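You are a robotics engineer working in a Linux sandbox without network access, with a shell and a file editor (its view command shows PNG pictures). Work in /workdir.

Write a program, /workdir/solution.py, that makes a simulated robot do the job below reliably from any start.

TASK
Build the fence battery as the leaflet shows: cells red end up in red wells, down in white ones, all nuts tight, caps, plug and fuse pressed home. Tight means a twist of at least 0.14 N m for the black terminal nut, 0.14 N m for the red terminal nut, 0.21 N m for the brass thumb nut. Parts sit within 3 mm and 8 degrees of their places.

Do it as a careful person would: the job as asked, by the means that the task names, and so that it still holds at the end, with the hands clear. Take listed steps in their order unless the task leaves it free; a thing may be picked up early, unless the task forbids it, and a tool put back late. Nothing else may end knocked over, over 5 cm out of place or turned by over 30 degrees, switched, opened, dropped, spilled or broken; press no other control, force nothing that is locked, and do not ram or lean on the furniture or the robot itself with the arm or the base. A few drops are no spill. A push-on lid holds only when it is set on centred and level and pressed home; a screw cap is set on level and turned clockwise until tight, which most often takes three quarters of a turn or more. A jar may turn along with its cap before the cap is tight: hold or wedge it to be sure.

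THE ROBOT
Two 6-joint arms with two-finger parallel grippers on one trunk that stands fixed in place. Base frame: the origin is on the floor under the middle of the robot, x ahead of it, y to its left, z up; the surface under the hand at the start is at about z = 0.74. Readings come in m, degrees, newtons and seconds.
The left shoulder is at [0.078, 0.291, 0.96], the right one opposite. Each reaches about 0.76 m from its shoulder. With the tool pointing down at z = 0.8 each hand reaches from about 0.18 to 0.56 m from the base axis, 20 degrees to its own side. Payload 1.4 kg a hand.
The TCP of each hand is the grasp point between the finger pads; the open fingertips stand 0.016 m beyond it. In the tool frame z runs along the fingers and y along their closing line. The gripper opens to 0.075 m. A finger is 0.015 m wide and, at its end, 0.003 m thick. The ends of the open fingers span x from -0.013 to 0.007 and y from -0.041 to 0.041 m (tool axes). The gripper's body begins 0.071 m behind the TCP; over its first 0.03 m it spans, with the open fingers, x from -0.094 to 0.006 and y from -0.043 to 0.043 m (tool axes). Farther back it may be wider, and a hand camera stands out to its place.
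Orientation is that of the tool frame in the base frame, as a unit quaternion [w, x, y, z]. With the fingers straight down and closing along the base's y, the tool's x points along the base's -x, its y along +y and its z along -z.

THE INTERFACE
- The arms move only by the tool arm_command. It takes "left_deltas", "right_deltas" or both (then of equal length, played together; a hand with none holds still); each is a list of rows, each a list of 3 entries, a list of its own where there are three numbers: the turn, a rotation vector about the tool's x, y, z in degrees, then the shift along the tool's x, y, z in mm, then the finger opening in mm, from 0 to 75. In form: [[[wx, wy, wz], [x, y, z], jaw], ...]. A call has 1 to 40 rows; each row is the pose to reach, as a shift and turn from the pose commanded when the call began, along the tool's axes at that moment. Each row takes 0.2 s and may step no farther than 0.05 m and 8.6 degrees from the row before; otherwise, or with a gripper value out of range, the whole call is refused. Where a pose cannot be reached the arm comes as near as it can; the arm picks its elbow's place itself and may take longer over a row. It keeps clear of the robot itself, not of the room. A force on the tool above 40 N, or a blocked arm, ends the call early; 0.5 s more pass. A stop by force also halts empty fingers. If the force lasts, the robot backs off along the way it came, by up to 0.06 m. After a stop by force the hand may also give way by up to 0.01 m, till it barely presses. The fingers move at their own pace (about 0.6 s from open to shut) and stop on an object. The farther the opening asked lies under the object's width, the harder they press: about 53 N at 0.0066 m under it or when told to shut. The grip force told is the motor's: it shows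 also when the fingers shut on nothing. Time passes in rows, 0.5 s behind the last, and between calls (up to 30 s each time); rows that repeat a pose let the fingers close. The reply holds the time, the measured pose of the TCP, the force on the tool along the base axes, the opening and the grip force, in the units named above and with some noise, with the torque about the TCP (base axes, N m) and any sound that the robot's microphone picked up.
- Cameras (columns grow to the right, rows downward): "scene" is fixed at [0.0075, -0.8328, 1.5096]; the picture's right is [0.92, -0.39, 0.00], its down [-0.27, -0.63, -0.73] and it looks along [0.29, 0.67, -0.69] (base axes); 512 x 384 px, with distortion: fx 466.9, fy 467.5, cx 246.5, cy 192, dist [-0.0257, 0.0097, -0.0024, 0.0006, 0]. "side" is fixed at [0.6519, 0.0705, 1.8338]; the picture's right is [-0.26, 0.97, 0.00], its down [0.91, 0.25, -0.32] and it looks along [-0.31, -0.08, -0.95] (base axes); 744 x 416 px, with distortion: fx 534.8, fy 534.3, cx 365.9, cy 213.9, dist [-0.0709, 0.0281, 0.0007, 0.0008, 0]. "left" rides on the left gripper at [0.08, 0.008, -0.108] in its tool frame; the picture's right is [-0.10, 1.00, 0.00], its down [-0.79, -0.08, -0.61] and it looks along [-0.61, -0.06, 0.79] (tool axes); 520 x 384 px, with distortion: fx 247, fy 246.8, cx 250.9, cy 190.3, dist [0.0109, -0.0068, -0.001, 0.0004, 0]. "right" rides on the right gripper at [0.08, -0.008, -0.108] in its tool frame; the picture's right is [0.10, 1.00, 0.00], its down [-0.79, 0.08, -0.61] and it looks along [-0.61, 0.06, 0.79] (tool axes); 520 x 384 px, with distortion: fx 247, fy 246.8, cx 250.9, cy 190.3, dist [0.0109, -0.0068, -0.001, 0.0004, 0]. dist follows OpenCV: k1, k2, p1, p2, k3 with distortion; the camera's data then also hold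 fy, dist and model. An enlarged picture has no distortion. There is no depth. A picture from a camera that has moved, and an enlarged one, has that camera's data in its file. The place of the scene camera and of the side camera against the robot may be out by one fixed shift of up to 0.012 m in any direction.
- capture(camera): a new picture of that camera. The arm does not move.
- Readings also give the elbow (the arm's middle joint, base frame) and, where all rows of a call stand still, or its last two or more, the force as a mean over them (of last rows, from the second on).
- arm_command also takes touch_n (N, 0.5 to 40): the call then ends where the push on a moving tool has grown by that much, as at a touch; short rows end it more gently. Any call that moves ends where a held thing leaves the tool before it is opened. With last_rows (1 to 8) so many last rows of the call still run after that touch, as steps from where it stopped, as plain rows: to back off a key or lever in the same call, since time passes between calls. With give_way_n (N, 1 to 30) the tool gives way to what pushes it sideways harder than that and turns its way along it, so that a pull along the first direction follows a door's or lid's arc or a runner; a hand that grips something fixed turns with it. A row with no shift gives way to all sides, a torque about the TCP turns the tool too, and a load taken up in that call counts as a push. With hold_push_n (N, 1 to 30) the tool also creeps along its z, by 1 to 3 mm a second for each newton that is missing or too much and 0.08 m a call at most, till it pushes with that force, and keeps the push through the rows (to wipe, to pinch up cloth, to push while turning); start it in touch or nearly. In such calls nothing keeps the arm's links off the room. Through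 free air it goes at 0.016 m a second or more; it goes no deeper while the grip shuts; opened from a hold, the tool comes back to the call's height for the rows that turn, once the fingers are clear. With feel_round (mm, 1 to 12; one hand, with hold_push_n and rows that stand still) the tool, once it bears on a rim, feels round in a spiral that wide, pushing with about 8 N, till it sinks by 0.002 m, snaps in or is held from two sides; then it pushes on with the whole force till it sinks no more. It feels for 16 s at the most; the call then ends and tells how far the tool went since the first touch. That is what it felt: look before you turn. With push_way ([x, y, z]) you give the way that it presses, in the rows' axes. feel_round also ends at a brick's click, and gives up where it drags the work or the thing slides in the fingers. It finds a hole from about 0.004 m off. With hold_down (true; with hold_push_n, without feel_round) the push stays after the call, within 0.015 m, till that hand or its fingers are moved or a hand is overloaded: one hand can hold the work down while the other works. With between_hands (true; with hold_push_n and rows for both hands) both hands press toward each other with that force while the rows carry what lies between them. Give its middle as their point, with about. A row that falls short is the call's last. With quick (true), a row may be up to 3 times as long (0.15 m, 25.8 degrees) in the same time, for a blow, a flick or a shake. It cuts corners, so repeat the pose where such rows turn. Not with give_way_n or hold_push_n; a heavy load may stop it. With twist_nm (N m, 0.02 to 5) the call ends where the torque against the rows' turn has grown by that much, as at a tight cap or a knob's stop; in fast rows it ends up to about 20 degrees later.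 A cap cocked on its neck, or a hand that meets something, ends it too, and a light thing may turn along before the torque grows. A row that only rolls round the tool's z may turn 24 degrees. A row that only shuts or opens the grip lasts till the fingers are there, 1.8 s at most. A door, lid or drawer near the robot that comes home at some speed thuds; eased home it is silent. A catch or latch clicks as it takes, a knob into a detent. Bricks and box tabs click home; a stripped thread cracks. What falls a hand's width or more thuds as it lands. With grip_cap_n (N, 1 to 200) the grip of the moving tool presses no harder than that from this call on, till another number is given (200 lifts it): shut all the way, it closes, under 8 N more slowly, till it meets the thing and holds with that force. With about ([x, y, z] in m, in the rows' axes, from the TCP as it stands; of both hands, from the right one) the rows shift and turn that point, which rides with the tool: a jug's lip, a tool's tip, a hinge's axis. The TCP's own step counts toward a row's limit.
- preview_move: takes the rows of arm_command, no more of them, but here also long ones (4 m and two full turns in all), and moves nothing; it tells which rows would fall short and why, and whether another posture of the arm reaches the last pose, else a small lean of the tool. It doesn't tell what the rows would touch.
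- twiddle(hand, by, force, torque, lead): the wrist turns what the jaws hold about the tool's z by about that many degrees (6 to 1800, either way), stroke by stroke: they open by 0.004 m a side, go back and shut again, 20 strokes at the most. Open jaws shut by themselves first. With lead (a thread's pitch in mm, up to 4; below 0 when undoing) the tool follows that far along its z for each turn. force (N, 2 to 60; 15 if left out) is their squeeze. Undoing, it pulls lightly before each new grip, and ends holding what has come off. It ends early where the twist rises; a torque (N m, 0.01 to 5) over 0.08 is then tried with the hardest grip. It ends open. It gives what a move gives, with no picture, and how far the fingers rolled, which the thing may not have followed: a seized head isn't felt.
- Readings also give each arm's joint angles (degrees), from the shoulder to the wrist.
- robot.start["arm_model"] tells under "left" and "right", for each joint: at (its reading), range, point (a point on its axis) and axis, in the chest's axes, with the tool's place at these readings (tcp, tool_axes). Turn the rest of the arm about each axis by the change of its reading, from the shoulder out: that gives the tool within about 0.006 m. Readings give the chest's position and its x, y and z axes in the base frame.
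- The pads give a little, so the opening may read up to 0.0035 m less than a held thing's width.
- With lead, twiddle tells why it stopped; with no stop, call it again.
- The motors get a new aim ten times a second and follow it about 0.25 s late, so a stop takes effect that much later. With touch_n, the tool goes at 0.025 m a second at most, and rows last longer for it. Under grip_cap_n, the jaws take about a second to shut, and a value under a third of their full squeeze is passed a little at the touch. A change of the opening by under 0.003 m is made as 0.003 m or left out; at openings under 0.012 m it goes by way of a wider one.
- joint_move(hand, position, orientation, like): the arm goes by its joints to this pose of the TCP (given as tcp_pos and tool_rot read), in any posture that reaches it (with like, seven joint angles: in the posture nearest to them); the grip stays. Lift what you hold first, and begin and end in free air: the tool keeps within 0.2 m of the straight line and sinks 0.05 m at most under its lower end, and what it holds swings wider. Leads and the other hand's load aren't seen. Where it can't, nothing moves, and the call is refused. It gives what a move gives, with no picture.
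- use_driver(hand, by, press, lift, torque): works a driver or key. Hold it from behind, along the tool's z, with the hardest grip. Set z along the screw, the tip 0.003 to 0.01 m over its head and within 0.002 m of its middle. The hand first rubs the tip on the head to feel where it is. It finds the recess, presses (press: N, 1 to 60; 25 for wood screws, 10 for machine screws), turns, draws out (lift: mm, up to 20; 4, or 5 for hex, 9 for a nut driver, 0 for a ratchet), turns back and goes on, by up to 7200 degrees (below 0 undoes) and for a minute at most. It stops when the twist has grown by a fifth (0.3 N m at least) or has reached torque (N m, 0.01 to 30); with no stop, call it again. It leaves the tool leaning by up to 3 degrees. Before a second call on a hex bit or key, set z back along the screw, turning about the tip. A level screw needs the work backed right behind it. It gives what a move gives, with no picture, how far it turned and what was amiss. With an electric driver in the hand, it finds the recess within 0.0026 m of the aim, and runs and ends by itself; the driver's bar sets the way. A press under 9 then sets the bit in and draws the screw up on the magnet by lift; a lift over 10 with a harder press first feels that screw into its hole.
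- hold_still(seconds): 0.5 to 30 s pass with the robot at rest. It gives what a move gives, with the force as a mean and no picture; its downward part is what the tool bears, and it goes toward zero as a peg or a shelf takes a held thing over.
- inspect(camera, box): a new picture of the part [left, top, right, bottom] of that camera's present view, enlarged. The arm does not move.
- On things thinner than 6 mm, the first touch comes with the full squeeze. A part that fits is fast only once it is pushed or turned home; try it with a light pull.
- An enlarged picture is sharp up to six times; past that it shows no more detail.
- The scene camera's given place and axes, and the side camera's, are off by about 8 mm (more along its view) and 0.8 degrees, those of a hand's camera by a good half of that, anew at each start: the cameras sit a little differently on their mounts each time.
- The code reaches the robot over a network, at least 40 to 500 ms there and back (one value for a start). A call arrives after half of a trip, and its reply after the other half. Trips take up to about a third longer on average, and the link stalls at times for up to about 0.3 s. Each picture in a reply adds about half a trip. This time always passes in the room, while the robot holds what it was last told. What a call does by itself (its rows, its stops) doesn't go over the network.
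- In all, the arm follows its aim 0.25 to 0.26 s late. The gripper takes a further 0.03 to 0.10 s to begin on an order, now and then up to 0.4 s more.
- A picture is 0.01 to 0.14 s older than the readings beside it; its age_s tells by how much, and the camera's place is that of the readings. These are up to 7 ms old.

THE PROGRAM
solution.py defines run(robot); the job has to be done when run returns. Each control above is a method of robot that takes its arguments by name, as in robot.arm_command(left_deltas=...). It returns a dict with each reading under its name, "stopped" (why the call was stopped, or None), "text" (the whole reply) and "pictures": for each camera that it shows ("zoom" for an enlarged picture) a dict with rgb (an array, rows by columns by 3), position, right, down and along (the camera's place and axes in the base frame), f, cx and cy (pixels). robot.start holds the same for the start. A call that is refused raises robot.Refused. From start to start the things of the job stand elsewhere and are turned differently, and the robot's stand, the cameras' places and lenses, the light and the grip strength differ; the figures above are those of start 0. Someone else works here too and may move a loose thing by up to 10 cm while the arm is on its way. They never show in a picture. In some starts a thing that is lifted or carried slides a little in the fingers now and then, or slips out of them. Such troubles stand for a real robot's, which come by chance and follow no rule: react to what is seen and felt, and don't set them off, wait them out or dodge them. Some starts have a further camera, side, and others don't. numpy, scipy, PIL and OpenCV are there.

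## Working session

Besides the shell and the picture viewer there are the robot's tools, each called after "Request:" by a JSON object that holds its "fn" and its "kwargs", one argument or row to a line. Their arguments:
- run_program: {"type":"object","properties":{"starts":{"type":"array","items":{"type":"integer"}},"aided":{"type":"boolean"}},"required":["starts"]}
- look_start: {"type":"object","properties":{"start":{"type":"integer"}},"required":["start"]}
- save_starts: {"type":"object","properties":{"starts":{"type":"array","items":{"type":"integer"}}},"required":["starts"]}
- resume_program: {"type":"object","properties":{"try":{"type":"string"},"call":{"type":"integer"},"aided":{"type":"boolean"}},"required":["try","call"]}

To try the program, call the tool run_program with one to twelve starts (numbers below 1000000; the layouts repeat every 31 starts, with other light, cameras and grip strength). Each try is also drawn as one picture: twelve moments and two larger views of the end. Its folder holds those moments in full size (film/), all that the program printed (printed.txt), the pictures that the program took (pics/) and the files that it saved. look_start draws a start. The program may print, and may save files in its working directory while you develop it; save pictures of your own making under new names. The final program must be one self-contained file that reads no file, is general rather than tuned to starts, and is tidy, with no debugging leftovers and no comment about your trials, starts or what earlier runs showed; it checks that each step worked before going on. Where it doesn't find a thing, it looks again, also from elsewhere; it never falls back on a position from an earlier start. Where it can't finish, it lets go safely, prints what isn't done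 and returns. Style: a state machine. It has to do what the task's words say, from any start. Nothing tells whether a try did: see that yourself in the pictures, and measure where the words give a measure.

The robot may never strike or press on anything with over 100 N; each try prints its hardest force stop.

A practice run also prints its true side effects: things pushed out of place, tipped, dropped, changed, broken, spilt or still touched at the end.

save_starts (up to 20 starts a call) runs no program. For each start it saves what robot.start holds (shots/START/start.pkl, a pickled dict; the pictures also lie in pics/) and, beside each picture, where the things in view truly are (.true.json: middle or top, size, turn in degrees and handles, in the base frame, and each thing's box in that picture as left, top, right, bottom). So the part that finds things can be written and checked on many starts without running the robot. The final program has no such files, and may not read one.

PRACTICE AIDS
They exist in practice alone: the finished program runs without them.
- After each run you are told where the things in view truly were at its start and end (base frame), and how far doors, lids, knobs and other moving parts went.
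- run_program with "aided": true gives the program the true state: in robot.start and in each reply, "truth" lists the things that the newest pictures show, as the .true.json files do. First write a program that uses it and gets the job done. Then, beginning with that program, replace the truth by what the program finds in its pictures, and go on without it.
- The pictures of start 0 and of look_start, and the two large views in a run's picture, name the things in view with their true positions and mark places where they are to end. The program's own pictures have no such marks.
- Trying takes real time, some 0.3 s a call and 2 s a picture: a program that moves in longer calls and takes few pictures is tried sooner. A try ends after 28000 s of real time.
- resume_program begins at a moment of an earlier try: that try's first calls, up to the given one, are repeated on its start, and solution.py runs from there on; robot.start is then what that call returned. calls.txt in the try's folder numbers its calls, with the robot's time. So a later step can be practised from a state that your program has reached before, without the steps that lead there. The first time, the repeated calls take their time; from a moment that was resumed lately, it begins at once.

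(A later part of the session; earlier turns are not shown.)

```bash
cd /workdir && cat src/b_models.py src/e_find.py; cat dev/rec.py
```

```text
# ---------------------------------------------------------------- the things (mm)

WELLS = [((x, y), colour) for x in (50, 2) for y, colour in ((76, 'red'), (28, 'white'), (-28, 'red'), (-76, 'white'))]
POSTS = [(26, 52), (26, -52)]
TERMINALS = dict(black=(-62, 98.2), red=(-62, -98.2))
SOCKET, FUSE_SLOT = (-62, -34.1), (-62, 34.1)

HOLDER = Shape(
    Prism((85, 135), 0, 5, 'steel', edges='t'), Prism((52, 105), 5, 13.2, 'black', (26, 0), edges='t'),
    Prism((21.9, 124.5), 5, 48.2, 'yellow', (-62, 0)), Prism(12.5, 48, 62.2, 'steel', SOCKET, hole=8.1, edges='th'),
    Prism((5.9, 15.4), 48.8, 63, 'black', FUSE_SLOT, edges='tsb'),
    *(Prism(20.9, 13.2, 34, colour, at, hole=16.1, edges='tsbh') for at, colour in WELLS),
    *(Prism((5.9, 5.9), 13.2, 91, 'black', at) for at in POSTS), *(Prism(4, 91, 130.3, 'steel', at) for at in POSTS),
    *(solid for colour, at in TERMINALS.items() for solid in (
        Prism(15.9, 48, 51.1, colour, at, edges='t'), Prism(9, 51, 54, 'brass', at, edges='t'),
        Prism(2.9, 54, 67.5, 'brass', at, edges=''))))
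TABLE = (np.eye(4), Shape(Prism((3000, 3000), 700, TABLE_Z / MM, 'table', edges='')))
SHELF_EDGE = np.array([.135, 0, .86])
STAND = Shape(Prism((105, 400), 700, 925, 'black', (20, 0), edges=''))
BOARD = [[(x + z * .42, y, z) for x in (0, 3) for y in (212, -212) for z in (low, low + 50)] for low in range(0, 300, 50)]
LEAFLET = Shape(Hull(BOARD[0], 'white', [(BOARD[0][0], BOARD[0][2]), BOARD[0][:2], BOARD[0][2:4]]),
                *(Hull(slab, 'white') for slab in BOARD[1:]), Prism((100, 212), 0, 300, 'white', (226, 0), edges=''))
WOOD = (np.eye(4), Shape(Prism((3000, 3000), 700, TRAY_Z / MM, 'wood', edges='')))


def tray(half_width, *fittings):
    return Shape(Prism((166, half_width), 0, 9, 'wood', edges='tb'), *fittings)


ROW = (93, 31, -31, -93)
LEFT_TRAY = tray(136.5, *(Prism(21.3, 9, 22.5, 'wood', (x, y), hole=17.5, edges='tsh') for x in (55.5, 120.2) for y in ROW),
                 Prism(12.9, 9, 22.3, 'wood', (-30, -93), hole=8.7, edges='tsh'), Prism((6, 16), 9, 22.3, 'wood', (-30, -31), edges=''),
                 *(Prism(2.2, 9, 14, 'wood', (-30, y), edges='') for y in ROW[:2]))
RIGHT_TRAY = tray(135, *(Prism((41, 3.5), 9, 17, 'wood', (115, y), edges='') for y in (75, -75)),
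                  *(Prism(4, 9, 18, 'wood', (19.5, y), edges='') for y in (60, -60)),
                  *(Prism(3, 9, 15, 'wood', (-62, y), edges='') for y in ROW))


class Kind:
    """A kind of part, standing as it is fitted, with its foot at the origin.

    widths: its width between the fingers, for a round grip one number, else one for each quarter turn of the hand.
    holds: the heights above its foot to which the fingertips may come down, the best first.
    sides: how many ways round it fits; 0 for any.
    lies: if it can fall over, how far from its foot it is then gripped, and the height of its axis.
    perch: how high its rests hold it over the tray."""

    def __init__(self, name, shape, widths, holds, sides=0, weight=0., lies=None, perch=0.):
        self.name, self.shape, self.widths, self.holds = name, shape, widths, np.array(holds) * MM
        self.sides, self.weight, self.height = sides, weight, shape.corners[:, 2].max()
        self.skin = np.vstack([shape.corners] + [p for solid in shape.solids for p, _ in solid.outline(UP, 6 * MM)])
        turns = np.arange(0, 360 / sides, 10) * DEG if sides else [0.]
        self.standing = [level(perch * MM * UP, yaw) for yaw in turns]
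        self.waist, self.fallen = None, []
        if lies:
            self.waist, axis = np.array(lies) * MM
            self.fallen = [level([0, 0, axis], yaw) @ frame([-self.height / 2, 0, 0], about(1, np.pi / 2))
                           for yaw in np.arange(0, 360, 15) * DEG]


def lathe(colour, *profile, hole=0):
    """The solids of a turned part, from pairs of radius and height."""
    return [Prism(r0, z0, z1, colour, hole=hole, top=r1, edges='tsb' if z0 == profile[0][1] else 'ts')
            for (r0, z0), (r1, z1) in zip(profile, profile[1:])]


def cell(name, low, high, split, disc):
    return Kind(name, Shape(Prism(16, .9, split, low, edges='sb'), *lathe(high, (16, split), (16, 68.5), (15, 69.5)),
                            Prism(disc, 0, 70, 'steel', edges='t')), 32, (50, 55, 59), weight=1.4, lies=(45, 16))


def terminal_nut(colour):
    return Kind(colour + ' terminal nut', Shape(*lathe(colour, (13.5, .4), (13.5, 14.5), (12.55, 19.1), (8.9, 21.25))),
                27, (1.5, 5), lies=(9, 13.5))


CORNER = [(37.25, 28, 0), (36.5, 31.6, 0), (34.5, 34.5, 0), (31.6, 36.5, 0), (28, 37.25, 0)]
SHEET = np.array([np.vstack(apply(level(z * UP, np.arange(4) * np.pi / 2), CORNER)) for z in (0, 2)])
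SHEET_EDGES = np.stack([SHEET, np.roll(SHEET, 1, 1)], 2).reshape(-1, 2, 3)

CELL_UP = cell('cell, red end up', 'blue', 'red', 57.9, 6.9)
CELL_DOWN = cell('cell, red end down', 'red', 'blue', 11.2, 13.9)
PLATE = Kind('link plate', Shape(Hull(np.vstack(SHEET), 'copper', SHEET_EDGES), Prism(13.05, 2, 16, 'black', hole=(6.25, 6.25), edges='tsbh')),
             26, (2.5, 4.5), 4, 1.2)
THUMB_NUT = Kind('brass thumb nut', Shape(*lathe('brass', (13.35, 0), (14, .55), (14, 13.42), (13.44, 14), hole=4.8)), 28, (1.5, 4), weight=.6, lies=(7, 14))
GUARD = Kind('guard', Shape(Prism((44, 100), 0, 4, 'glass', edges='t'), Prism((26, 7.5), 4, 24, 'black', edges='tsb'),
                            *(Prism(4.9, 0, 4.1, 'wood', (0, y), edges='t') for y in (52, -52))), (16, 52), (6,), 2, 1., perch=7)
CAP = Kind('white cap', Shape(*lathe('white', (9, 0), (9, 14.8), (6, 17.9))), 18, (2, 4), lies=(9, 9))
BLACK_NUT, RED_NUT = terminal_nut('black'), terminal_nut('red')
FUSE = Kind('fuse', Shape(Prism((3.95, 14.4), 12, 32.7, 'orange', edges='tsb'), *(Prism((.4, 3.8), 0, 12, 'glass', (0, y), edges='sb') for y in (6.7, -6.7))),
            (28.8, 8), (15, 18), 2, lies=(22, 4))
PLUG = Kind('plug', Shape(*lathe('brass', (6.8, 0), (8, 1.4), (8, 12.5)), *lathe('black', (12, 12.5), (12, 23.9)),
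                          *lathe('green', (11, 23.9), (9.95, 28.7), (7.05, 33.3), (2, 34.6))), 24, (14, 16), lies=(18, 12))
LEFT_KINDS, RIGHT_KINDS = (CELL_UP, CELL_DOWN, RED_NUT, BLACK_NUT, PLUG, FUSE), (GUARD, PLATE, THUMB_NUT, CAP)


class Part:
    """One loose part: where it is known to be, or how it sits in a hand."""

    def __init__(self, kind, pose=None):
        self.kind, self.pose, self.in_hand, self.fitted, self.last_seen = kind, pose, None, False, None


def fingers(opening, rim=0.):
    """The two fingers as their camera sees them, in the tool's frame; rim makes them that much thicker."""
    solids = []
    for side in (1, -1):
        def section(near, far, z_near, z_far, inner, outer, far_inner, far_outer):
            return [(x, side * (opening / 2 + y), z) for x, z, ys in
                    ((near + rim, z_near, (inner - rim, outer + rim)), (far - rim, z_far, (far_inner - rim, far_outer + rim))) for y in ys]
        tip = section(7, -5, 13 + 2 * rim, 13 + 2 * rim, -.4, 2.8, -.4, 2.8)
        knee = section(7, -28.3, -13, -13, .8, 7.5, .8, 7.5)
        root = section(7, -49, -58, -36, 3.3, 26.2, 1.8, 7.5)
        solids += [Hull(tip + knee, 'finger', [(tip[1], knee[1]), (tip[2], knee[2]), (tip[0], tip[1])]),
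                   Hull(knee + root, 'finger', [(knee[1], root[1]), (knee[2], root[2])])]
    return solids


def gripper_shadow(opening):
    """A shape that covers all that the gripper hides from its camera."""
    roots = [Prism((52, 26), -200, -52, 'finger', (-42, side * (opening / 2 + 24)), edges='') for side in (1, -1)]
    return Shape(*fingers(opening, 1.2), *roots, Prism((55, 50), -200, -62, 'finger', (-45, 0), edges=''))


def hand_points(opening):
    """Points on the skin of the gripper, its motor and its camera, in the tool's frame."""
    points = []
    for z in (16, 12, 7, 2, -4, -10, -16, -23, -30, -37, -44, -51, -57, -64):
        far = np.interp(-z, [-16, 36, 48, 57], [-5, -51, -70, -94])
        thick = np.interp(-z, [-16, 13, 57], [3, 7.5, 26])
        for x in np.linspace(far, 7, int((7 - far) / 7) + 2):
            outer = min(thick, 3 + .75 * (x - far) + max(0, -z - 30) * .6)
            across = np.linspace(0, outer, int(outer / 7) + 2) if x in (far, 7) else (0, outer)
            points += [(x, side * (opening / 2 + y), z) for y in across for side in (1, -1)]
    points += [(x, y, -63 if abs(y) < opening / 2 else -68) for x in np.linspace(-94, 8, 15) for y in np.linspace(-44, 44, 13)]
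    points += [(x, y, -90) for x in (-94, 8) for y in np.linspace(-44, 44, 13)]
    points += [(x, y, z) for x, z in ((68, -112), (80, -100), (92, -100), (106, -112), (106, -128)) for y in np.linspace(-23, 23, 7)]
    points += [(x, y, -116) for x in np.arange(-10, 70, 7) for y in (-10, 0, 10)]
    points += [(-44 + r * np.cos(a), r * np.sin(a), z) for r, z in ((32, -130), (42, -170), (55, -210)) for a in np.arange(20) * np.pi / 10]
    return np.array(points) * MM


# ---------------------------------------------------------------- finding things

def blobs(mask, least):
    """The pixel coordinates of each patch in a mask, the largest first."""
    count, labels, stats, _ = cv2.connectedComponentsWithStats(mask.astype(np.uint8))
    order = sorted(range(1, count), key=lambda k: -stats[k, cv2.CC_STAT_AREA])
    return [np.argwhere(labels == k)[:, ::-1].astype(float) for k in order if stats[k, cv2.CC_STAT_AREA] >= least]


def spot_holder(view, fitted=()):
    """The holder as this view shows it, found by its yellow rail with no guess; None if it isn't there."""
    r, g, b = view.smooth.transpose(2, 0, 1)
    yellow = cv2.morphologyEx(((b < .5 * g) & (g > .66 * r) & (g < 1.1 * r) & (r > 60)).astype(np.uint8),
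                              cv2.MORPH_CLOSE, np.ones((7, 7), np.uint8))
    found = []
    for patch in blobs(yellow, 300)[:3]:
        points = view.ground(patch, TABLE_Z + .035)
        corners = cv2.boxPoints(cv2.minAreaRect(points[:, :2].astype(np.float32)))
        long_side = max(corners[1] - corners[0], corners[2] - corners[1], key=norm)
        yaw = wrap(np.arctan2(long_side[1], long_side[0]) - np.pi / 2, np.pi)
        guess = level([*corners.mean(0), TABLE_Z], yaw) @ frame([.068, 0, 0])
        guess = search([view], guess, HOLDER, [TABLE] + [(guess @ p, s) for p, s in fitted], [.04, .04, 0, 9 * DEG], 4 * MM, 7 * MM)[0]
        found.append(Fit([view], guess, HOLDER, [(guess @ p, s) for p, s in fitted], [.03] * 3 + [.08] * 3, .02))
        if found[-1].score > .68:
            break
    best = max(found, key=lambda f: f.score, default=None)
    return best if best and best.score > (.5 if fitted else .6) and best.count > 300 else None


class Sighting:
    """A part of some kind as one view shows it near a guess.

    It is taken to be at the height of the guess, or if it is seated straight over or under it, unless it clearly is not."""

    def __init__(self, view, kind, guess, others, reach=5 * MM, seated=False):
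        shape, upright = kind.shape, lean_of(guess) < 45 * DEG
        turns, spin = .14 if kind.sides or not upright else 0, .06 if kind.sides else 1e-5
        plain, lean = (level(guess[:3, 3], yaw_of(guess)), .006) if upright else (guess, .1)
        likely, free = np.array([[0, 0, reach] if seated else [reach, reach, 0], [reach, reach, 4 * MM]])
        trials = [(plain, likely, lean), (plain, free, lean)]
        if upright and np.ptp(heights(others, apply(guess, kind.skin * (1 if kind.sides else .7))).clip(0)) > 2 * MM:
            trials.append((raised(guess, 2 * MM), free * [1, 1, 1.4], .05))
        fit = plainest(Fit([view], search([view], pose, shape, others, [*extent, turns], 1.1 * MM + reach / 20)[0], shape, others,
                           [*np.clip(extent, 1.2 * MM, 2 * MM), lean, lean, spin], 2 * MM, 1.5 * MM) for pose, extent, lean in trials)
        faces = Faces(view, fit.pose, shape, others)
        self.pose, self.middle = fit.pose, apply(fit.pose, shape.middle)
        self.score = fit.score * faces.likeness(fit.pose[None])[0] * min(1, faces.shown / .5)


def agreed(sightings, known, doubted):
    """The best sighting of each place, the best first: better where other views agree, worse at doubted places."""
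    groups = []
    for seen in sorted(sightings, key=lambda s: -s.score):
        group = next((g for g in groups if norm(g[0].middle - seen.middle) < .016), None)
        groups.append([seen]) if group is None else group.append(seen)
    best = [copy(g[0]) for g in groups]
    for seen, group in zip(best, groups):
        seen.score += .2 * sum(s.score for s in group[1:3])
        seen.score *= vacancy(known, seen.middle[None])[0] * .6 ** sum(norm(seen.middle - at) < .012 for at in doubted)
    return sorted(best, key=lambda s: -s.score)


def on_tray(trays, points):
    return np.any([(np.abs(apply(inv(pose), points)[..., :2]) < shape.solids[0].size + 6 * MM).all(-1) for pose, shape in trays], 0)


def grounded(trays, kind, pose):
    """The pose set down on the tray or the table, if it is nearly there."""
    floor = TRAY_Z if on_tray(trays, apply(pose, kind.shape.middle)) else TABLE_Z
    drop = floor - apply(pose, kind.shape.corners)[:, 2].min()
    return raised(pose, drop * (abs(drop) < 5 * MM and abs(np.sin(2 * lean_of(pose))) < .08))


def vacancy(known, spots):
    """How likely a part is to be at each spot: less so where another thing is known to stand."""
    return np.where(heights(known, spots) > TABLE_Z + 2 * MM, .55, 1)


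def candidates(view, kind, rests, trays, known, most):
    """The poses, with their scores, at which the view looks most like a part of this kind that rests in one of the given ways."""
    size, middle = np.array(view.rgb.shape[1::-1]), kind.height / 2
    stride = max(3, 2.5 * MM * view.f / norm(view.ground(size / 2, TRAY_Z)[0] - view.pose[:3, 3]))
    grid = np.stack(np.meshgrid(*(np.arange(stride, n, stride) for n in size)), -1).reshape(-1, 2)
    main = max(kind.shape.solids, key=lambda solid: solid.colour in LOOKS and np.ptp(solid.corners(), axis=0).prod())
    tint = LOOKS[main.colour](*np.moveaxis(view.smooth, -1, 0)).astype(np.float32)
    grid = grid[view.sample(cv2.blur(tint, (int(8 * stride),) * 2), grid[None])[0] > .08]
    found = []
    for backdrop, z in ((WOOD, TRAY_Z), (TABLE, TABLE_Z)) if len(grid) else ():
        spots, centre = (view.ground(uv, z + middle) - middle * UP for uv in (grid, size / 2))
        spots = spots[on_tray(trays, spots) == (backdrop is WOOD)]
        vacant = vacancy(known, spots) if len(spots) else None
        for rest in rests if len(spots) else ():
            poses, sample = moved(rest, spots), moved(rest, centre[0])
            likeness = Faces(view, sample, kind.shape, []).likeness(poses, 5)
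            like = np.flatnonzero(likeness > .45)
            edges = Edges(view, sample, kind.shape, [backdrop], kind.shape.radius / 5) if len(like) else ()
            if len(edges):
                score = edges.scores(poses[like], .7 * stride) / len(edges) * (likeness * vacant)[like]
                found += [(score[k], poses[like[k]]) for k in np.argsort(-score)[:60] if score[k] > .2]
    chosen = []
    for score, pose in sorted(found, key=lambda f: -f[0]):
        if len(chosen) < most and all(norm(apply(pose, kind.shape.middle) - apply(p, kind.shape.middle)) > .02 for _, p in chosen):
            chosen.append((score, pose))
    return chosen
"""dev wrapper: logs views, fits and calls"""
import sys,pickle,time,os,glob,traceback; sys.path[:0]=['/workdir','/workdir/dev']
import core; from core import *
np.set_printoptions(precision=1 if "start" in os.getcwd() else 2,suppress=True,linewidth=200)
LOG=open('log.txt','w'); VIEWS=[]; CALLS=[]; FITS=[]; G={'t':0,'b':None}
def log(*a): print(*a,file=LOG,flush=True)
def v6(x): return np.r_[x[:3]*1000,x[3:]/DEG]
START=int(os.getcwd().split('start')[-1].split('_')[0]) if 'start' in os.getcwd() else 0
def wrapm(cls,name):
    def deco(g):
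        f=getattr(cls,name); setattr(cls,name,lambda s,*a,**k:g(f,s,*a,**k))
    return deco
@wrapm(Arm,'look')
def _(f,s,*a,**k):
    v=f(s,*a,**k); v.n=len(VIEWS); v.side=s.side; v.opening=s.opening; v.tag=sys._getframe(2).f_code.co_name; v.drawn=[]
    c=copy(v); c.smooth=c.tones=c.riders=None; c.rgb=cv2.imencode('.jpg',v.rgb,[cv2.IMWRITE_JPEG_QUALITY,95,cv2.IMWRITE_JPEG_SAMPLING_FACTOR,cv2.IMWRITE_JPEG_SAMPLING_FACTOR_444])[1]
    VIEWS.append(c); return v
@wrapm(Bench,'calibrate')
def _(f,s,arm):
    vs=f(s,arm)
    for v in vs: VIEWS[v.n].pose=v.pose
    return vs
@wrapm(Arm,'send')
def _(f,s,aims,jaw=None,**k):
    ok=f(s,aims,jaw,**k); r=s.reply; G['t']=r['time']
    CALLS.append(dict(side=s.side,n=len(aims),aim=np.array(aims[-1]),goal=s.goal,sag=s.droop,q=s.q,F=s.force,T=np.array(r[s.side+'_ft_torque']),t=r['time'],ok=ok,tool=s.tool(),opening=s.opening))
    return ok
@wrapm(Bench,'learn_from')
def _(f,s,arm,view,fit):
    T=view.tool; f(s,arm,view,fit); log('  learn',view.n,arm.side,'score %.2f n %d'%(fit.score,fit.count),v6(gap(T,s.holder@inv(fit.pose)@T)))
@wrapm(Fit,'__init__')
def _(f,s,views,guess,shape,others,*a,**k):
    f(s,views,guess,shape,others,*a,**k); G['fit']=s; FITS.append(s.score)
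    if len(views)==1 and hasattr(views[0],'drawn') and len(views[0].drawn)<6: views[0].drawn.append((s.pose,NAMES.get(id(shape),shape),s.score))
@wrapm(Sighting,'__init__')
def _(f,s,view,kind,guess,*a,**k):
    f(s,view,kind,guess,*a,**k); s.fit=G['fit'].score
    if getattr(view,'tag','') not in('survey','calibrate','find_tray'): log('  sight',view.n,'%.2f (fit %.2f)'%(s.score,s.fit),v6(gap(guess,s.pose)))
@wrapm(Arm,'find_fingers')
def _(f,s):
    ok=f(s); log('  fingers',s.side,'%.2f'%G['fit'].score,v6(gap(s.given_mount,s.mount))); return ok
@wrapm(Bench,'see_holder')
def _(f,s,arm,near,*a):
    old=s.holder; loc=apply(inv(old),near); n0=len(FITS)
    try: m=f(s,arm,near,*a); log('  holder',VIEWS[-1].n,' '.join('%.2f'%x for x in FITS[n0:]),'n%d'%G['fit'].count,v6(gap(old@frame(loc),m@frame(loc)))); return m
    except Trouble: log('  holder',VIEWS[-1].n,'LOST',FITS[n0:]); raise
@wrapm(Bench,'locate')
def _(f,s,views,kinds,*a):
    t=time.process_time()
    for k in kinds:
        G['agreed']=[]; f(s,views,[k],*a)
        log('  locate',k.name,'scores',' '.join('%.2f'%x.score for x in G['agreed'][:6]),*(None if p.pose is None else ((inv(s.holder)@p.pose)[:3,3].__mul__(1000).round(),round(lean_of(p.pose)/DEG)) for p in s.parts if p.kind is k and not p.fitted))
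    log('  locate cpu %.1f'%(time.process_time()-t))
_ag=core.agreed
def agreed(*a): G['agreed']=r=_ag(*a); return r
core.agreed=agreed
@wrapm(Carry,'take_on')
def _(f,s,m):
    f(s,m); part=s.part; take=s.arm.tool() if part.pose is None else part.pose@m.grip; put=m.target@m.grip; H=lambda T:np.arctan2(-T[0,1],T[1,1])/DEG
    log('  plan',part.kind.name,m.arm.side,'turn' if hasattr(m,'sweep') else 'final' if m.final else 'via','cost %.1f tilt %.0f open %d rel %d head %.0f>%.0f sweep %.0f hold %.1f'%(m.cost,np.arccos(-take[2,2])/DEG,m.open_to,getattr(m,'release_to',0),H(take),H(put),getattr(m,'sweep',0)/DEG,apply(m.grip,FINGERTIP)[2]*1000))
@wrapm(Carry,'measure')
def _(f,s):
    old=s.part.in_hand; r=f(s); log('  inhand',VIEWS[-1].n,'%.2f %.2f n%d'%(*FITS[-2:],G['fit'].count),v6(gap(old,s.part.in_hand)),'y %.1f'%(s.part.in_hand[1,3]*1000),'open %.1f'%s.arm.opening); return r
@wrapm(Carry,'aim')
def _(f,s):
    r=f(s); log('  AIM',v6(r),'F',s.arm.force); return r
@wrapm(Carry,'resting')
def _(f,s):
    r=f(s); log('  RESTING',v6(r)); return r
@wrapm(Screwing,'turn')
def _(f,s,*a,**k):
    r=f(s,*a,**k); log('  TURN h %.1f ang %.0f tw %.2f'%(s.heights[-1]*1000,r[0]/DEG,r[1]),v6(gap(s.target,s.arm.tool()@s.part.in_hand))[:5],'F',s.arm.force,'open %.1f'%s.arm.opening,'drift',s.drift*1000); return r
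@wrapm(Carry,'press')
def _(f,s,force):
    n=len(CALLS); f(s,force); log('  PRESS',[(c['F'],c['ok']) for c in CALLS[n:]])
@wrapm(Carry,'is_fast')
def _(f,s):
    n=len(CALLS); t=s.arm.tool(); r=f(s); log('  PULL',r,[(v6(gap(t,c['tool']))[:3],c['F']) for c in CALLS[n:]]); return r
@wrapm(Arm,'anchor')
def _(f,s):
    t=s.tool(); t0=s.reply['time']; f(s); log('  anchor',s.side,'adrift',s.adrift,v6(gap(t,s.tool())),'dt %.1f'%(s.reply['time']-t0))
@wrapm(Arm,'settle')
def _(f,s,goal,*a,**k):
    e=v6(gap(goal,s.tool())); n=len(CALLS); r=f(s,goal,*a,**k)
    if sys._getframe(2).f_code.co_name=='line_up': log('  settle',e[:3],'> %.1f'%(r*1000),len(CALLS)-n)
    return r
@wrapm(Carry,'glide')
def _(f,s,goal,*a,**k):
    f(s,goal,*a,**k); log('  glide',v6(gap(goal,s.arm.tool())),'F',s.arm.force)
@wrapm(Carry,'shut')
def _(f,s,*a,**k):
    t=s.arm.tool()
    try: f(s,*a,**k)
    finally: log('  shut %.1f %.0fN'%(s.arm.opening,s.arm.reply[s.arm.side+'_gripper_force']),v6(gap(t,s.arm.tool())))
KINDS={k.name:k for k in vars(core).values() if isinstance(k,Kind)}
NAMES={id(k.shape):n for n,k in KINDS.items()}; NAMES.update({id(v):n for n,v in vars(core).items() if isinstance(v,Shape)})
def dump(b,name='data.pkl',**extra):
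    vs=VIEWS
    pickle.dump(dict(views=vs,holder=b.holder,calls=CALLS,cal={a.side:a.calibration for a in(b.left,b.right)},**extra),open(name,'wb'))
class Counted:
    def __init__(s,robot,n=0): s.r=robot; s.n=n; s.start=robot.start; s.Refused=robot.Refused
    def __getattr__(s,k):
        f=getattr(s.r,k)
        def g(**kw):
            s.n+=1; r=f(**kw)
            if k not in('inspect','capture'):
                extra=[l for l in r['text'].split('\n') if l.split(':')[0] not in r and not l.startswith('stops so far')]
                extra+=[k for k in r if 'out of reach' in k]
                if extra or r['stopped']: log('    !',s.n,r['time'],r['stopped'],extra)
            return r
        return g
class P(pickle.Pickler):
    def persistent_id(s,o):
        if isinstance(o,Kind): return ('k',o.name)
        if isinstance(o,Shape) and id(o) in NAMES: return ('s',NAMES[id(o)])
        if isinstance(o,Step): return ('t',[i for i,x in enumerate(STEPS) if x is o][0])
        if isinstance(o,Counted): return ('r',0)
def save(job):
    b=job.bench; r=b.left.robot; st,ref=job.state,job.refused; job.state=st.__name__; job.refused=None
    for a in(b.left,b.right): a.reply={k:v for k,v in a.reply.items() if k!='pictures'}
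    P(open('ck_%d.pkl'%r.n,'wb')).dump(job); job.state,job.refused=st,ref
def shape_of(n): return KINDS[n].shape if n in KINDS else getattr(core,n)
def restore(robot,run,n):
    r=Counted(robot,n)
    class U(pickle.Unpickler):
        def persistent_load(s,p): return {'k':KINDS.get,'s':shape_of,'t':lambda i:STEPS[i],'r':lambda i:r}[p[0]](p[1])
    job=U(open(glob.glob(f'/workdir/runs/{run}*')[0]+'/ck_%d.pkl'%n,'rb')).load(); job.refused=robot.Refused; job.state=getattr(job,job.state,None)
    b=job.bench
    for o,k in((b,'doubted'),(b,'taken'),(b.left,'shunned'),(b.right,'shunned')): vars(o).setdefault(k,[])
    return job
def drive(job,until=None,skip=0):
    """Job.run with logs and checkpoints"""
    try:
        while job.state:
            log('==',job.state.__name__,job.todo[0].kind.name if job.todo else '','call',job.bench.left.robot.n,'t %.0f cpu %.0f'%(G['t'],time.process_time())); save(job)
            if until and until(job): break
            try: job.state=job.state()
            except (Trouble,job.refused) as e:
                log('TROUBLE',e); job.state=job.troubled(e)
                if skip and job.troubles>=skip and job.todo and len(job.bench.trays)==2:
                    job.give_up(); log('SKIPPED',job.todo.pop(0).kind.name); job.part=job.carry=None; job.troubles=0; job.state=job.choose
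    except Exception: log(traceback.format_exc()); print('CRASH',traceback.format_exc()[-300:])
    finally: dump(job.bench)
```

```bash
cd /workdir && cat src/a_geom.py src/c_vision.py
```

```text
from contextlib import suppress
from copy import copy
from itertools import product

import cv2
import numpy as np
from numpy.linalg import inv, norm
from scipy.spatial import ConvexHull
from scipy.spatial.transform import Rotation

MM = 1e-3
DEG = np.pi / 180
UP = np.array([0., 0., 1.])
CROSS = np.array([np.cross(np.eye(3), axis).ravel() for axis in np.eye(3)])
DOWNWARD = np.diag([-1., 1., -1.])
TABLE_Z = 0.740
TRAY_Z = 0.749


class Trouble(Exception):
    """A step did not work."""


# ---------------------------------------------------------------- rigid motions

def skew(v):
    v = np.asarray(v, float)
    return (v @ CROSS).reshape(v.shape + (3,))


def turn(v):
    """Rotation matrices of rotation vectors."""
    k = skew(v)
    angle = np.sqrt((k * k).sum((-1, -2), keepdims=True) / 2) + 1e-12
    return np.eye(3) + np.sin(angle) / angle * k + (1 - np.cos(angle)) / angle ** 2 * k @ k


def about(axis, angle):
    """Rotation matrices about x, y or z (0, 1 or 2)."""
    return turn(np.multiply.outer(angle, np.eye(3)[axis]))


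def rotvec(rot):
    return Rotation.from_matrix(rot).as_rotvec()


def frame(pos=(0, 0, 0), rot=np.eye(3)):
    m = np.zeros(np.broadcast_shapes(np.shape(pos)[:-1], rot.shape[:-2]) + (4, 4))
    m[..., :3, :3], m[..., :3, 3], m[..., 3, 3] = rot, pos, 1
    return m


def level(pos, yaw=0.):
    return frame(pos, about(2, yaw))


def apply(m, points):
    """Points given in the frame m, or in each of several frames, in outer coordinates."""
    points = np.asarray(points)
    if m.ndim == 2:
        return (points.reshape(-1, 3) @ m[:3, :3].T + m[:3, 3]).reshape(points.shape)
    turned = (m[..., :3, :3].reshape(-1, 3) @ points.reshape(-1, 3).T).reshape(m.shape[:-2] + (3, -1))
    return (turned + m[..., :3, 3:]).swapaxes(-1, -2)


def screw(x):
    return frame(x[:3], turn(x[3:]))


def gap(a, b):
    """Shift and turn from frame a to frame b, along the outer axes."""
    return np.concatenate([b[..., :3, 3] - a[..., :3, 3], rotvec(b[..., :3, :3] @ a[..., :3, :3].swapaxes(-1, -2))], -1)


def moved(m, x):
    """Frame m shifted (and, with six numbers, turned about its origin) along the outer axes."""
    x = np.asarray(x, float)
    return frame(m[..., :3, 3] + x[..., :3], turn(x[..., 3:]) @ m[..., :3, :3] if x.shape[-1] > 3 else m[..., :3, :3])


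def raised(m, height):
    return moved(m, np.multiply.outer(height, UP))


def yaw_of(m):
    return np.arctan2(m[..., 1, 0], m[..., 0, 0])


def lean_of(m):
    return np.arccos(np.clip(m[2, 2], -1, 1))


def wrap(angle, period=2 * np.pi):
    return (angle + period / 2) % period - period / 2


def unit(v):
    return v / (norm(v, axis=-1, keepdims=True) + 1e-12)


def pointing(yaw, tilt):
    """Tool axes: fingers down, tilted ahead along the heading yaw, closing line level."""
    return about(2, yaw) @ about(1, -tilt) @ DOWNWARD


# ---------------------------------------------------------------- solids and ray casting

COLOURS = dict(
    yellow=(225, 195, 50), red=(200, 50, 45), white=(215, 210, 205), black=(55, 52, 52),
    steel=(160, 155, 155), blue=(55, 105, 180), brass=(190, 135, 35), copper=(190, 105, 50),
    green=(40, 170, 75), orange=(240, 125, 35), wood=(235, 180, 120), table=(115, 135, 100),
    glass=(195, 200, 205), finger=(45, 45, 47))
GLOSSY = ['brass', 'copper']
LOOKS = dict(
    blue=lambda r, g, b: (b > 1.25 * r) & (b > 1.05 * g),
    red=lambda r, g, b: (r > 1.4 * g) & (g < 1.25 * b + 12),
    orange=lambda r, g, b: (r > 1.35 * g) & (g > 1.25 * b),
    green=lambda r, g, b: (g > 1.6 * r) & (g > 1.15 * b),
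    black=lambda r, g, b: (g < 125) & (np.maximum(r, g) - b < .45 * g + 14) & (b < 1.2 * r + 10),
    white=lambda r, g, b: (b > .68 * r) & (b > .86 * g) & (r > .94 * g) & (g > 70),
    brass=lambda r, g, b: ((b < .6 * g) & (r > g) & (r < 2.1 * g)) | (g > 235),
    copper=lambda r, g, b: ((r > 1.25 * g) & (g > 1.1 * b)) | (r > 245),
    steel=lambda r, g, b: (r < 1.35 * b + 10) & (b < 1.2 * r + 5),
    table=lambda r, g, b: (g > .93 * r) & (g > 1.05 * b))


class Prism:
    """An upright cylinder (size: radius), cone (top: upper radius) or box (size: two half widths), in mm.

    edges names the outlines that show in pictures: top, bottom, sides, hole."""

    def __init__(self, size, z0, z1, colour, at=(0, 0), hole=0, edges='ts', top=None):
        self.size, self.hole, self.at = (np.array(v, float) * MM for v in (size, hole, at))
        self.round = self.size.ndim == 0
        self.z0, self.z1, self.colour, self.edges = z0 * MM, z1 * MM, colour, edges
        self.top = self.size if top is None else np.array(top * MM)
        self.taper = 0. if top is None else (top - size) / (z1 - z0)

    @staticmethod
    def _between(start, way, low, high):
        way = np.where(np.abs(way) < 1e-9, 1e-9, way)
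        a, b = (low - start) / way, (high - start) / way
        return np.minimum(a, b), np.maximum(a, b)

    def _walls(self, eye, rays, size, taper=0.):
        q = eye[:2] - self.at
        if size.ndim:
            a, b = self._between(q, rays[:, :2], -size, size)
            return a.max(1), b.min(1)
        radius, growth = size + taper * (eye[2] - self.z0), taper * rays[:, 2]
        a, b = (rays[:, :2] ** 2).sum(1) - growth ** 2 + 1e-12, rays[:, :2] @ q - radius * growth
        disc = b * b - a * (q @ q - radius ** 2)
        root = np.sqrt(np.maximum(disc, 0))
        enter = np.where((a < 0) & (growth < 0), -np.inf, (-b - root) / a)
        return np.where(disc > 0, enter, np.inf), np.where((a < 0) & (growth > 0), np.inf, (root - b) / a)

    def hit(self, eye, rays):
        """Where the rays enter and leave, and how bright the face is that they meet."""
        a, b = self._walls(eye, rays, self.size, self.taper)
        za, zb = self._between(eye[2], rays[:, 2], self.z0, self.z1)
        enter, shade = np.maximum(a, za), np.where((za > a) | (self.taper < -.9 and self.z1 - self.z0 > 1.5 * MM), 1., .75)
        if self.hole.any():
            h0, h1 = self._walls(eye, rays, self.hole)
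            inside = (h0 <= enter) & (enter < h1)
            enter, shade = np.where(inside, h1, enter), np.where(inside, .45, shade)
        return enter, np.minimum(b, zb), shade

    def _loop(self, size, z, step):
        if not size.ndim:
            a = np.linspace(0, 2 * np.pi, max(12, int(2 * np.pi * size / step)), endpoint=False)
            ring = self.at + size * np.c_[np.cos(a), np.sin(a)]
            return [(np.c_[ring, np.full(len(a), z)], np.c_[-np.sin(a), np.cos(a), 0 * a])]
        c = self.at + size * np.array([[1, 1], [-1, 1], [-1, -1], [1, -1], [1, 1]])
        return [segment([*p, z], [*q, z], step) for p, q in zip(c, c[1:])]

    def outline(self, eye, step):
        parts = []
        for key, size, z in (('t', self.top, self.z1), ('b', self.size, self.z0), ('h', self.hole, self.z1)):
            if key in self.edges:
                parts += self._loop(size, z, step)
        if 's' in self.edges:
            q, radius, ways = eye[:2] - self.at, self.size + self.taper * (eye[2] - self.z0), []
            if not self.round:
                ways = np.array([[1, 1], [-1, 1], [-1, -1], [1, -1]])
            elif norm(q) > 1.1 * abs(radius):
                a = np.arctan2(q[1], q[0]) + np.array([1, -1]) * np.arccos(radius / norm(q))
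                ways = np.c_[np.cos(a), np.sin(a)]
            parts += [segment([*self.at + self.size * w, self.z0], [*self.at + self.top * w, self.z1], step) for w in ways]
        return parts

    def corners(self):
        a = np.arange(16) * np.pi / 8
        ways = np.c_[np.cos(a), np.sin(a)] if self.round else np.array([[1, 1], [-1, 1], [-1, -1], [1, -1]])
        return np.vstack([np.c_[self.at + size * ways, np.full(len(ways), z)] for size, z in ((self.size, self.z0), (self.top, self.z1))])


class Hull:
    """The convex solid round some corners (mm), with the lines of it that show in pictures."""

    def __init__(self, corners, colour, lines=()):
        self.points = np.array(corners) * MM
        self.planes = np.unique(ConvexHull(self.points).equations.round(7), axis=0)
        self.colour, self.lines = colour, np.array(lines, float) * MM

    def hit(self, eye, rays):
        slope = rays @ self.planes[:, :3].T
        slope = np.where(np.abs(slope) < 1e-9, 1e-9, slope)
        t = -(self.planes[:, :3] @ eye + self.planes[:, 3]) / slope
        return np.where(slope < 0, t, -np.inf).max(1), np.where(slope > 0, t, np.inf).min(1), np.ones(len(rays))

    def outline(self, eye, step):
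        return [segment(a, b, step) for a, b in self.lines]

    def corners(self):
        return self.points


def segment(a, b, step):
    a, b = np.array(a), np.array(b)
    n = max(1, int(norm(b - a) / step))
    return a + np.outer((np.arange(n) + .5) / n, b - a), np.tile(unit(b - a), (n, 1))


class Shape:
    """Solids that make up one rigid thing."""

    def __init__(self, *solids):
        self.solids = solids
        self.pieces = [solid.corners() for solid in solids]
        self.corners = np.vstack(self.pieces)
        self.middle = (self.corners.min(0) + self.corners.max(0)) / 2
        self.radius = norm(self.corners - self.middle, axis=1).max()

    def around(self, pose, margin):
        """Points round the thing at this pose, with a margin to all sides."""
        return (apply(pose, self.corners)[:, None] + circle(margin, 4)).reshape(-1, 3)


def cast(scene, eye, rays):
    """Distance, plain colour and name of the colour of what the rays meet first in a list of (pose, shape)."""
    depth, colour, paint = np.full(len(rays), np.inf), np.full((len(rays), 3), 110.), np.full(len(rays), '', object)
    for pose, shape in scene:
        start, ways = apply(inv(pose), eye), rays @ pose[:3, :3]
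        ahead = shape.middle - start
        near = np.flatnonzero((ways @ ahead) ** 2 > ahead @ ahead - shape.radius ** 2)
        for solid in shape.solids if len(near) else ():
            enter, leave, shade = solid.hit(start, ways[near])
            first = (enter < leave) & (enter > 0) & (enter < depth[near])
            depth[near[first]], paint[near[first]] = enter[first], solid.colour
            colour[near[first]] = np.outer(shade[first], COLOURS[solid.colour])
    return depth, colour, paint


def heights(scene, points):
    """The height of a scene at the spots of these points."""
    eye = points.mean(0) + 30 * UP
    rays = unit(points - eye)
    return eye[2] + cast(scene, eye, rays)[0] * rays[:, 2]


def circle(radius, count):
    angles = np.arange(count) * 2 * np.pi / count
    return radius * np.c_[np.cos(angles), np.sin(angles), 0 * angles]


class Relief:
    """The height of a scene at each spot, with the things made wider by each of several margins."""

    MARGINS = np.array([0, 1.5, 3, 5, 8, 12]) * MM
    CORNER, CELLS = np.array([-.1, -.8]), (1600, 1000)

    def __init__(self, scene):
        self.maps = np.zeros((len(self.MARGINS),) + self.CELLS, np.int16)
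        pieces = [apply(pose, piece) for pose, shape in scene for piece in shape.pieces]
        for piece in sorted((p for p in pieces if p[:, 2].max() > TABLE_Z + MM), key=lambda p: p[:, 2].max()):
            outline = cv2.convexHull(np.int32((piece[:, :2] - self.CORNER) / MM * 16))
            top = round((piece[:, 2].max() - TABLE_Z) / MM)
            for heights, margin in zip(self.maps, self.MARGINS):
                cv2.fillConvexPoly(heights, outline, top, shift=4)
                if margin:
                    cv2.polylines(heights, [outline], True, top, int(2 * margin / MM), shift=4)

    def room(self, points):
        """For each set of points the widest margin that they all keep; below zero if one lies inside a thing."""
        cell = np.clip(np.rint((points[..., :2] - self.CORNER) / MM).astype(int), 0, np.array(self.CELLS[::-1]) - 1)
        kept = (self.maps[:, cell[..., 1], cell[..., 0]] < (points[..., 2] - TABLE_Z) / MM).all(-1).sum(0)
        return np.r_[-MM, self.MARGINS][kept]


# ---------------------------------------------------------------- pictures

CHROMA = 2.5


def tones(rgb):
    """Colours on a scale on which hue counts for more than light and shade do."""
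    logs = np.log(rgb + 35)
    return (CHROMA * logs - (CHROMA - 1) * logs.mean(-1, keepdims=True)) / 2


class View:
    """A picture without distortion and the pose of the camera that took it."""

    def __init__(self, picture):
        self.rgb, self.f = picture['rgb'], picture['f']
        self.centre = np.array([picture['cx'], picture['cy']])
        if 'dist' in picture:
            lens = np.array([[self.f, 0, picture['cx']], [0, picture['fy'], picture['cy']], [0, 0, 1]])
            plain = np.array([[self.f, 0, picture['cx']], [0, self.f, picture['cy']], [0, 0, 1]])
            self.rgb = cv2.undistort(self.rgb, lens, np.array(picture['dist'], float), None, plain)
        axes = np.c_[picture['right'], picture['down'], picture['along']]
        self.read = frame(picture['position'], Rotation.from_matrix(axes).as_matrix())
        self.pose = self.read
        self.smooth = cv2.GaussianBlur(self.rgb.astype(np.float32), (0, 0), .8)
        self.tones, self.riders = tones(self.smooth), []

    def pixels(self, points):
        q = apply(inv(self.pose), points)
        return self.centre + self.f * q[..., :2] / np.maximum(q[..., 2:], MM)

    def rays(self, uv):
        uv = np.reshape(uv, (-1, 2))
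        return unit(np.c_[(uv - self.centre) / self.f, np.ones(len(uv))] @ self.pose[:3, :3].T)

    def ground(self, uv, z):
        """The points at height z that these pixels show."""
        rays, eye = self.rays(uv), self.pose[:3, 3]
        return eye + rays * ((z - eye[2]) / np.minimum(rays[:, 2:], -.05))

    @staticmethod
    def sample(image, uv):
        uv = uv.astype(np.float32)
        return cv2.remap(image, uv[..., 0], uv[..., 1], cv2.INTER_LINEAR, borderMode=cv2.BORDER_REPLICATE)

    def inside(self, uv, rim=3):
        u, v, (rows, columns) = uv[..., 0], uv[..., 1], self.rgb.shape[:2]
        return (u > rim) & (v > rim) & (u < columns - 1 - rim) & (v < rows - 1 - rim)

    def carried(self):
        """The shapes that ride with the camera: the fingers and what they hold."""
        return [(self.pose @ pose, shape) for pose, shape in self.riders]


class Edges:
    """Points on the outline of a thing that a view should show, with the colour step across each."""

    def __init__(self, view, pose, shape, others, step):
        eye = view.pose[:3, 3]
        parts = [part for solid in shape.solids for part in solid.outline(apply(inv(pose), eye), step)]
        points, along = (np.concatenate(x) for x in zip(*parts))
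        world = apply(pose, points)
        uv = view.pixels(world)
        keep = view.inside(uv) & ((world - eye) @ view.pose[:3, 2] > .02)
        points, along, world, uv = (x[keep] for x in (points, along, world, uv))
        normal = unit(view.pixels(apply(pose, points + along * 1e-4)) - uv)[:, ::-1] * [-1, 1]
        probes = np.vstack([uv + normal * side for side in (.3, -.3, 2.5, -2.5)])
        rays = view.rays(probes)
        own, rest = cast([(pose, shape)], eye, rays), cast(others + view.carried(), eye, rays)
        front = own[0] < rest[0] + 3 * MM
        depth, colour = np.where(front, own[0], rest[0]).reshape(4, -1), tones(np.where(front[:, None], own[1], rest[1]).reshape(4, -1, 3))
        far, change = norm(world - eye, axis=1), colour[0] - colour[1]
        keep = ((depth[:2].max(0) > far - 1.5 * MM) & (depth[:2].min(0) > far - 4 * MM)
                & (norm(change, axis=1) > np.maximum(.15, 2 * norm(colour[:2] - colour[2:], axis=2).max(0))))
        self.view, self.pose = view, pose
        glossy = np.isin(own[2], GLOSSY).reshape(4, -1)[:2].any(0)
        self.points, self.uv, self.normal, self.change, self.weight, self.glossy = (
            x[keep] for x in (points, uv, normal, unit(change), np.minimum(1, norm(change, axis=1) / .5) ** 2, glossy))

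    def __len__(self):
        return len(self.points)

    def peaks(self, reach):
        """Offsets across the outline at which the picture has such a step, and how clear each is."""
        offsets = np.arange(-reach - 2, reach + 2.1, .5)
        line = self.view.sample(self.view.tones, self.uv[:, None] + self.normal[:, None] * offsets[:, None])
        step = line[:, 4:] - line[:, :-4]
        step = np.maximum(np.einsum('pkc,pc->pk', step, self.change), .45 * norm(step, axis=2))
        a, m, b = step[:, :-2], step[:, 1:-1], step[:, 2:]
        peak = (m > a) & (m >= b) & (m > .025)
        place = offsets[3:-3] + peak * .25 * (a - b) / np.minimum(a + b - 2 * m, -1e-6)
        return place, peak * np.minimum(m / .15, 1) * np.minimum(m / (m.max(1, keepdims=True) + 1e-6) + .3, 1)

    def slopes(self):
        """Pixels across the outline for each unit of shift and turn of the thing."""
        return np.stack([((self.view.pixels(apply(self.pose @ screw(x), self.points)) - self.uv) * self.normal).sum(1)
                         for x in np.eye(6) * 1e-5], 1) / 1e-5

    def scores(self, poses, across):
        """How well the outline fits, from 0 to the number of its points, with the thing at each of these poses."""
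        total = []
        for some in np.array_split(poses, len(poses) // 4000 + 1):
            uv = self.view.pixels(apply(some, self.points)).swapaxes(0, 1)
            side = self.normal[:, None] * max(across, 1.5)
            change = self.view.sample(self.view.tones, uv + side) - self.view.sample(self.view.tones, uv - side)
            step = np.einsum('pkc,pc->pk', change, self.change)
            step[self.glossy] = np.maximum(step[self.glossy], .6 * norm(change[self.glossy], axis=2))
            total.append(self.weight @ (np.clip(step / .2, -.4, 1) * self.view.inside(uv)))
        return np.concatenate(total) / self.weight.mean()


class Faces:
    """Points on the faces of a thing that a view should show, with their colours."""

    def __init__(self, view, pose, shape, others):
        eye, uv = view.pose[:3, 3], view.pixels(apply(pose, shape.corners))
        grid = np.stack(np.meshgrid(*np.linspace(uv.min(0), uv.max(0), 15)[1:-1].T), -1).reshape(-1, 2)
        rays = view.rays(grid)
        depth, _, paint = cast([(pose, shape)], eye, rays)
        solid = np.isin(paint, list(LOOKS))
        keep = solid & view.inside(grid) & (depth < cast(others + view.carried(), eye, rays)[0] + MM)
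        self.view, self.shown = view, keep.sum() / max(1, solid.sum())
        self.points, self.paint = apply(inv(pose), eye + rays[keep] * depth[keep, None]), paint[keep]

    def likeness(self, poses, most=200):
        """The share of the points that have their colour, with the thing at each of these poses."""
        product, total = np.ones(len(poses)), 0.
        for name in set(self.paint):
            points = self.points[self.paint == name]
            uv = self.view.pixels(apply(poses, points[::len(points) // most + 1]))
            share = LOOKS[name](*np.moveaxis(self.view.sample(self.view.smooth, uv), -1, 0)).mean(-1)
            product, total = product * (.03 + .97 * share) ** len(points) ** .5, total + len(points) ** .5
        return product ** (1 / total) if total else 0 * product


def search(views, guess, shape, others, reach, stride, step=2 * MM, axes=np.eye(3)):
    """The pose on a grid round a guess at which a thing's outline fits best, and how well (0 to 1).

    reach gives the extent of the grid along three axes and as a turn about the last of them."""
    edges = [e for e in (Edges(v, guess, shape, others, step) for v in views) if len(e)]
    count = sum(map(len, edges))
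    if count < 8:
        return guess, 0.
    strides = [stride] * 3 + [stride / shape.radius * 1.3]
    grid = np.stack(np.meshgrid(*(np.arange(-int(r / s), int(r / s) + 1) * s for r, s in zip(reach, strides))), -1).reshape(-1, 4)
    poses = moved(guess, np.c_[grid[:, :3] @ axes.T, np.outer(grid[:, 3], axes[:, 2])])
    score = sum(e.scores(poses, .7 * stride * e.view.f / norm(guess[:3, 3] - e.view.pose[:3, 3])) for e in edges) / count
    best = (score - .03 * ((grid / (np.array(reach) + 1e-9)) ** 2).sum(1)).argmax()
    return poses[best], score[best]


class Fit:
    """The pose near a guess at which a thing's outline meets the edges in one or more views.

    spread holds the expected error of the guess along and about the given axes, else the thing's own;
    within is how far from the outline the edges are sought."""

    FLAW, INDEPENDENT = .25 * MM, 60

    def __init__(self, views, guess, shape, others, spread, within, step=3 * MM, axes=None):
        self.pose, self.score, self.info, self.count = guess, 0., np.zeros((6, 6)), 0
        scale = np.kron(np.eye(2), np.eye(3) if axes is None else guess[:3, :3].T @ axes) / spread
        prior, drift = scale @ scale.T, np.zeros(6)
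        size = np.median([view.f / norm(apply(guess, shape.middle) - view.pose[:3, 3]) for view in views])
        first, last = max(6, within * size), max(3, 2 * self.FLAW * size)
        for reach in np.geomspace(first, last, 2 + round(np.log(first / last) / .6)).round():
            self.edges = [e for e in (Edges(v, self.pose, shape, others, step) for v in views) if len(e)]
            self.count = sum(map(len, self.edges))
            if self.count < 8:
                self.score = 0.
                return
            place, weight = (np.concatenate(x) for x in zip(*(e.peaks(reach) for e in self.edges)))
            slopes, x = np.concatenate([e.slopes() for e in self.edges]), np.zeros(6)
            flaw = (self.FLAW * norm(slopes[:, :3], axis=1)) ** 2
            share = 1 / (1 + self.count / self.INDEPENDENT)
            for blur in np.geomspace(reach * .6, max(.6, reach * .15), 8):
                w = weight * np.exp(-.5 * ((place - (slopes @ x)[:, None]) / blur) ** 2)
                total = w.sum(1)
                self.found = total / (total + .15)
                weighted = slopes.T * self.found * share / (.3 * blur ** 2 + .1 + flaw)
                self.info = weighted @ slopes
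                x = np.linalg.solve(self.info + prior, weighted @ ((w * place).sum(1) / (total + 1e-9)) - prior @ drift)
            self.pose = self.pose @ screw(x)
            drift = gap(np.eye(4), inv(guess) @ self.pose)
            self.score = float(self.found.mean())


def plainest(fits):
    """The first of some fits, unless it is wanting and a later one is clearly better."""
    first = next(fits)
    return first if first.score > .72 else max([first, *fits], key=lambda fit: fit.score + .07 * (fit is first))
```

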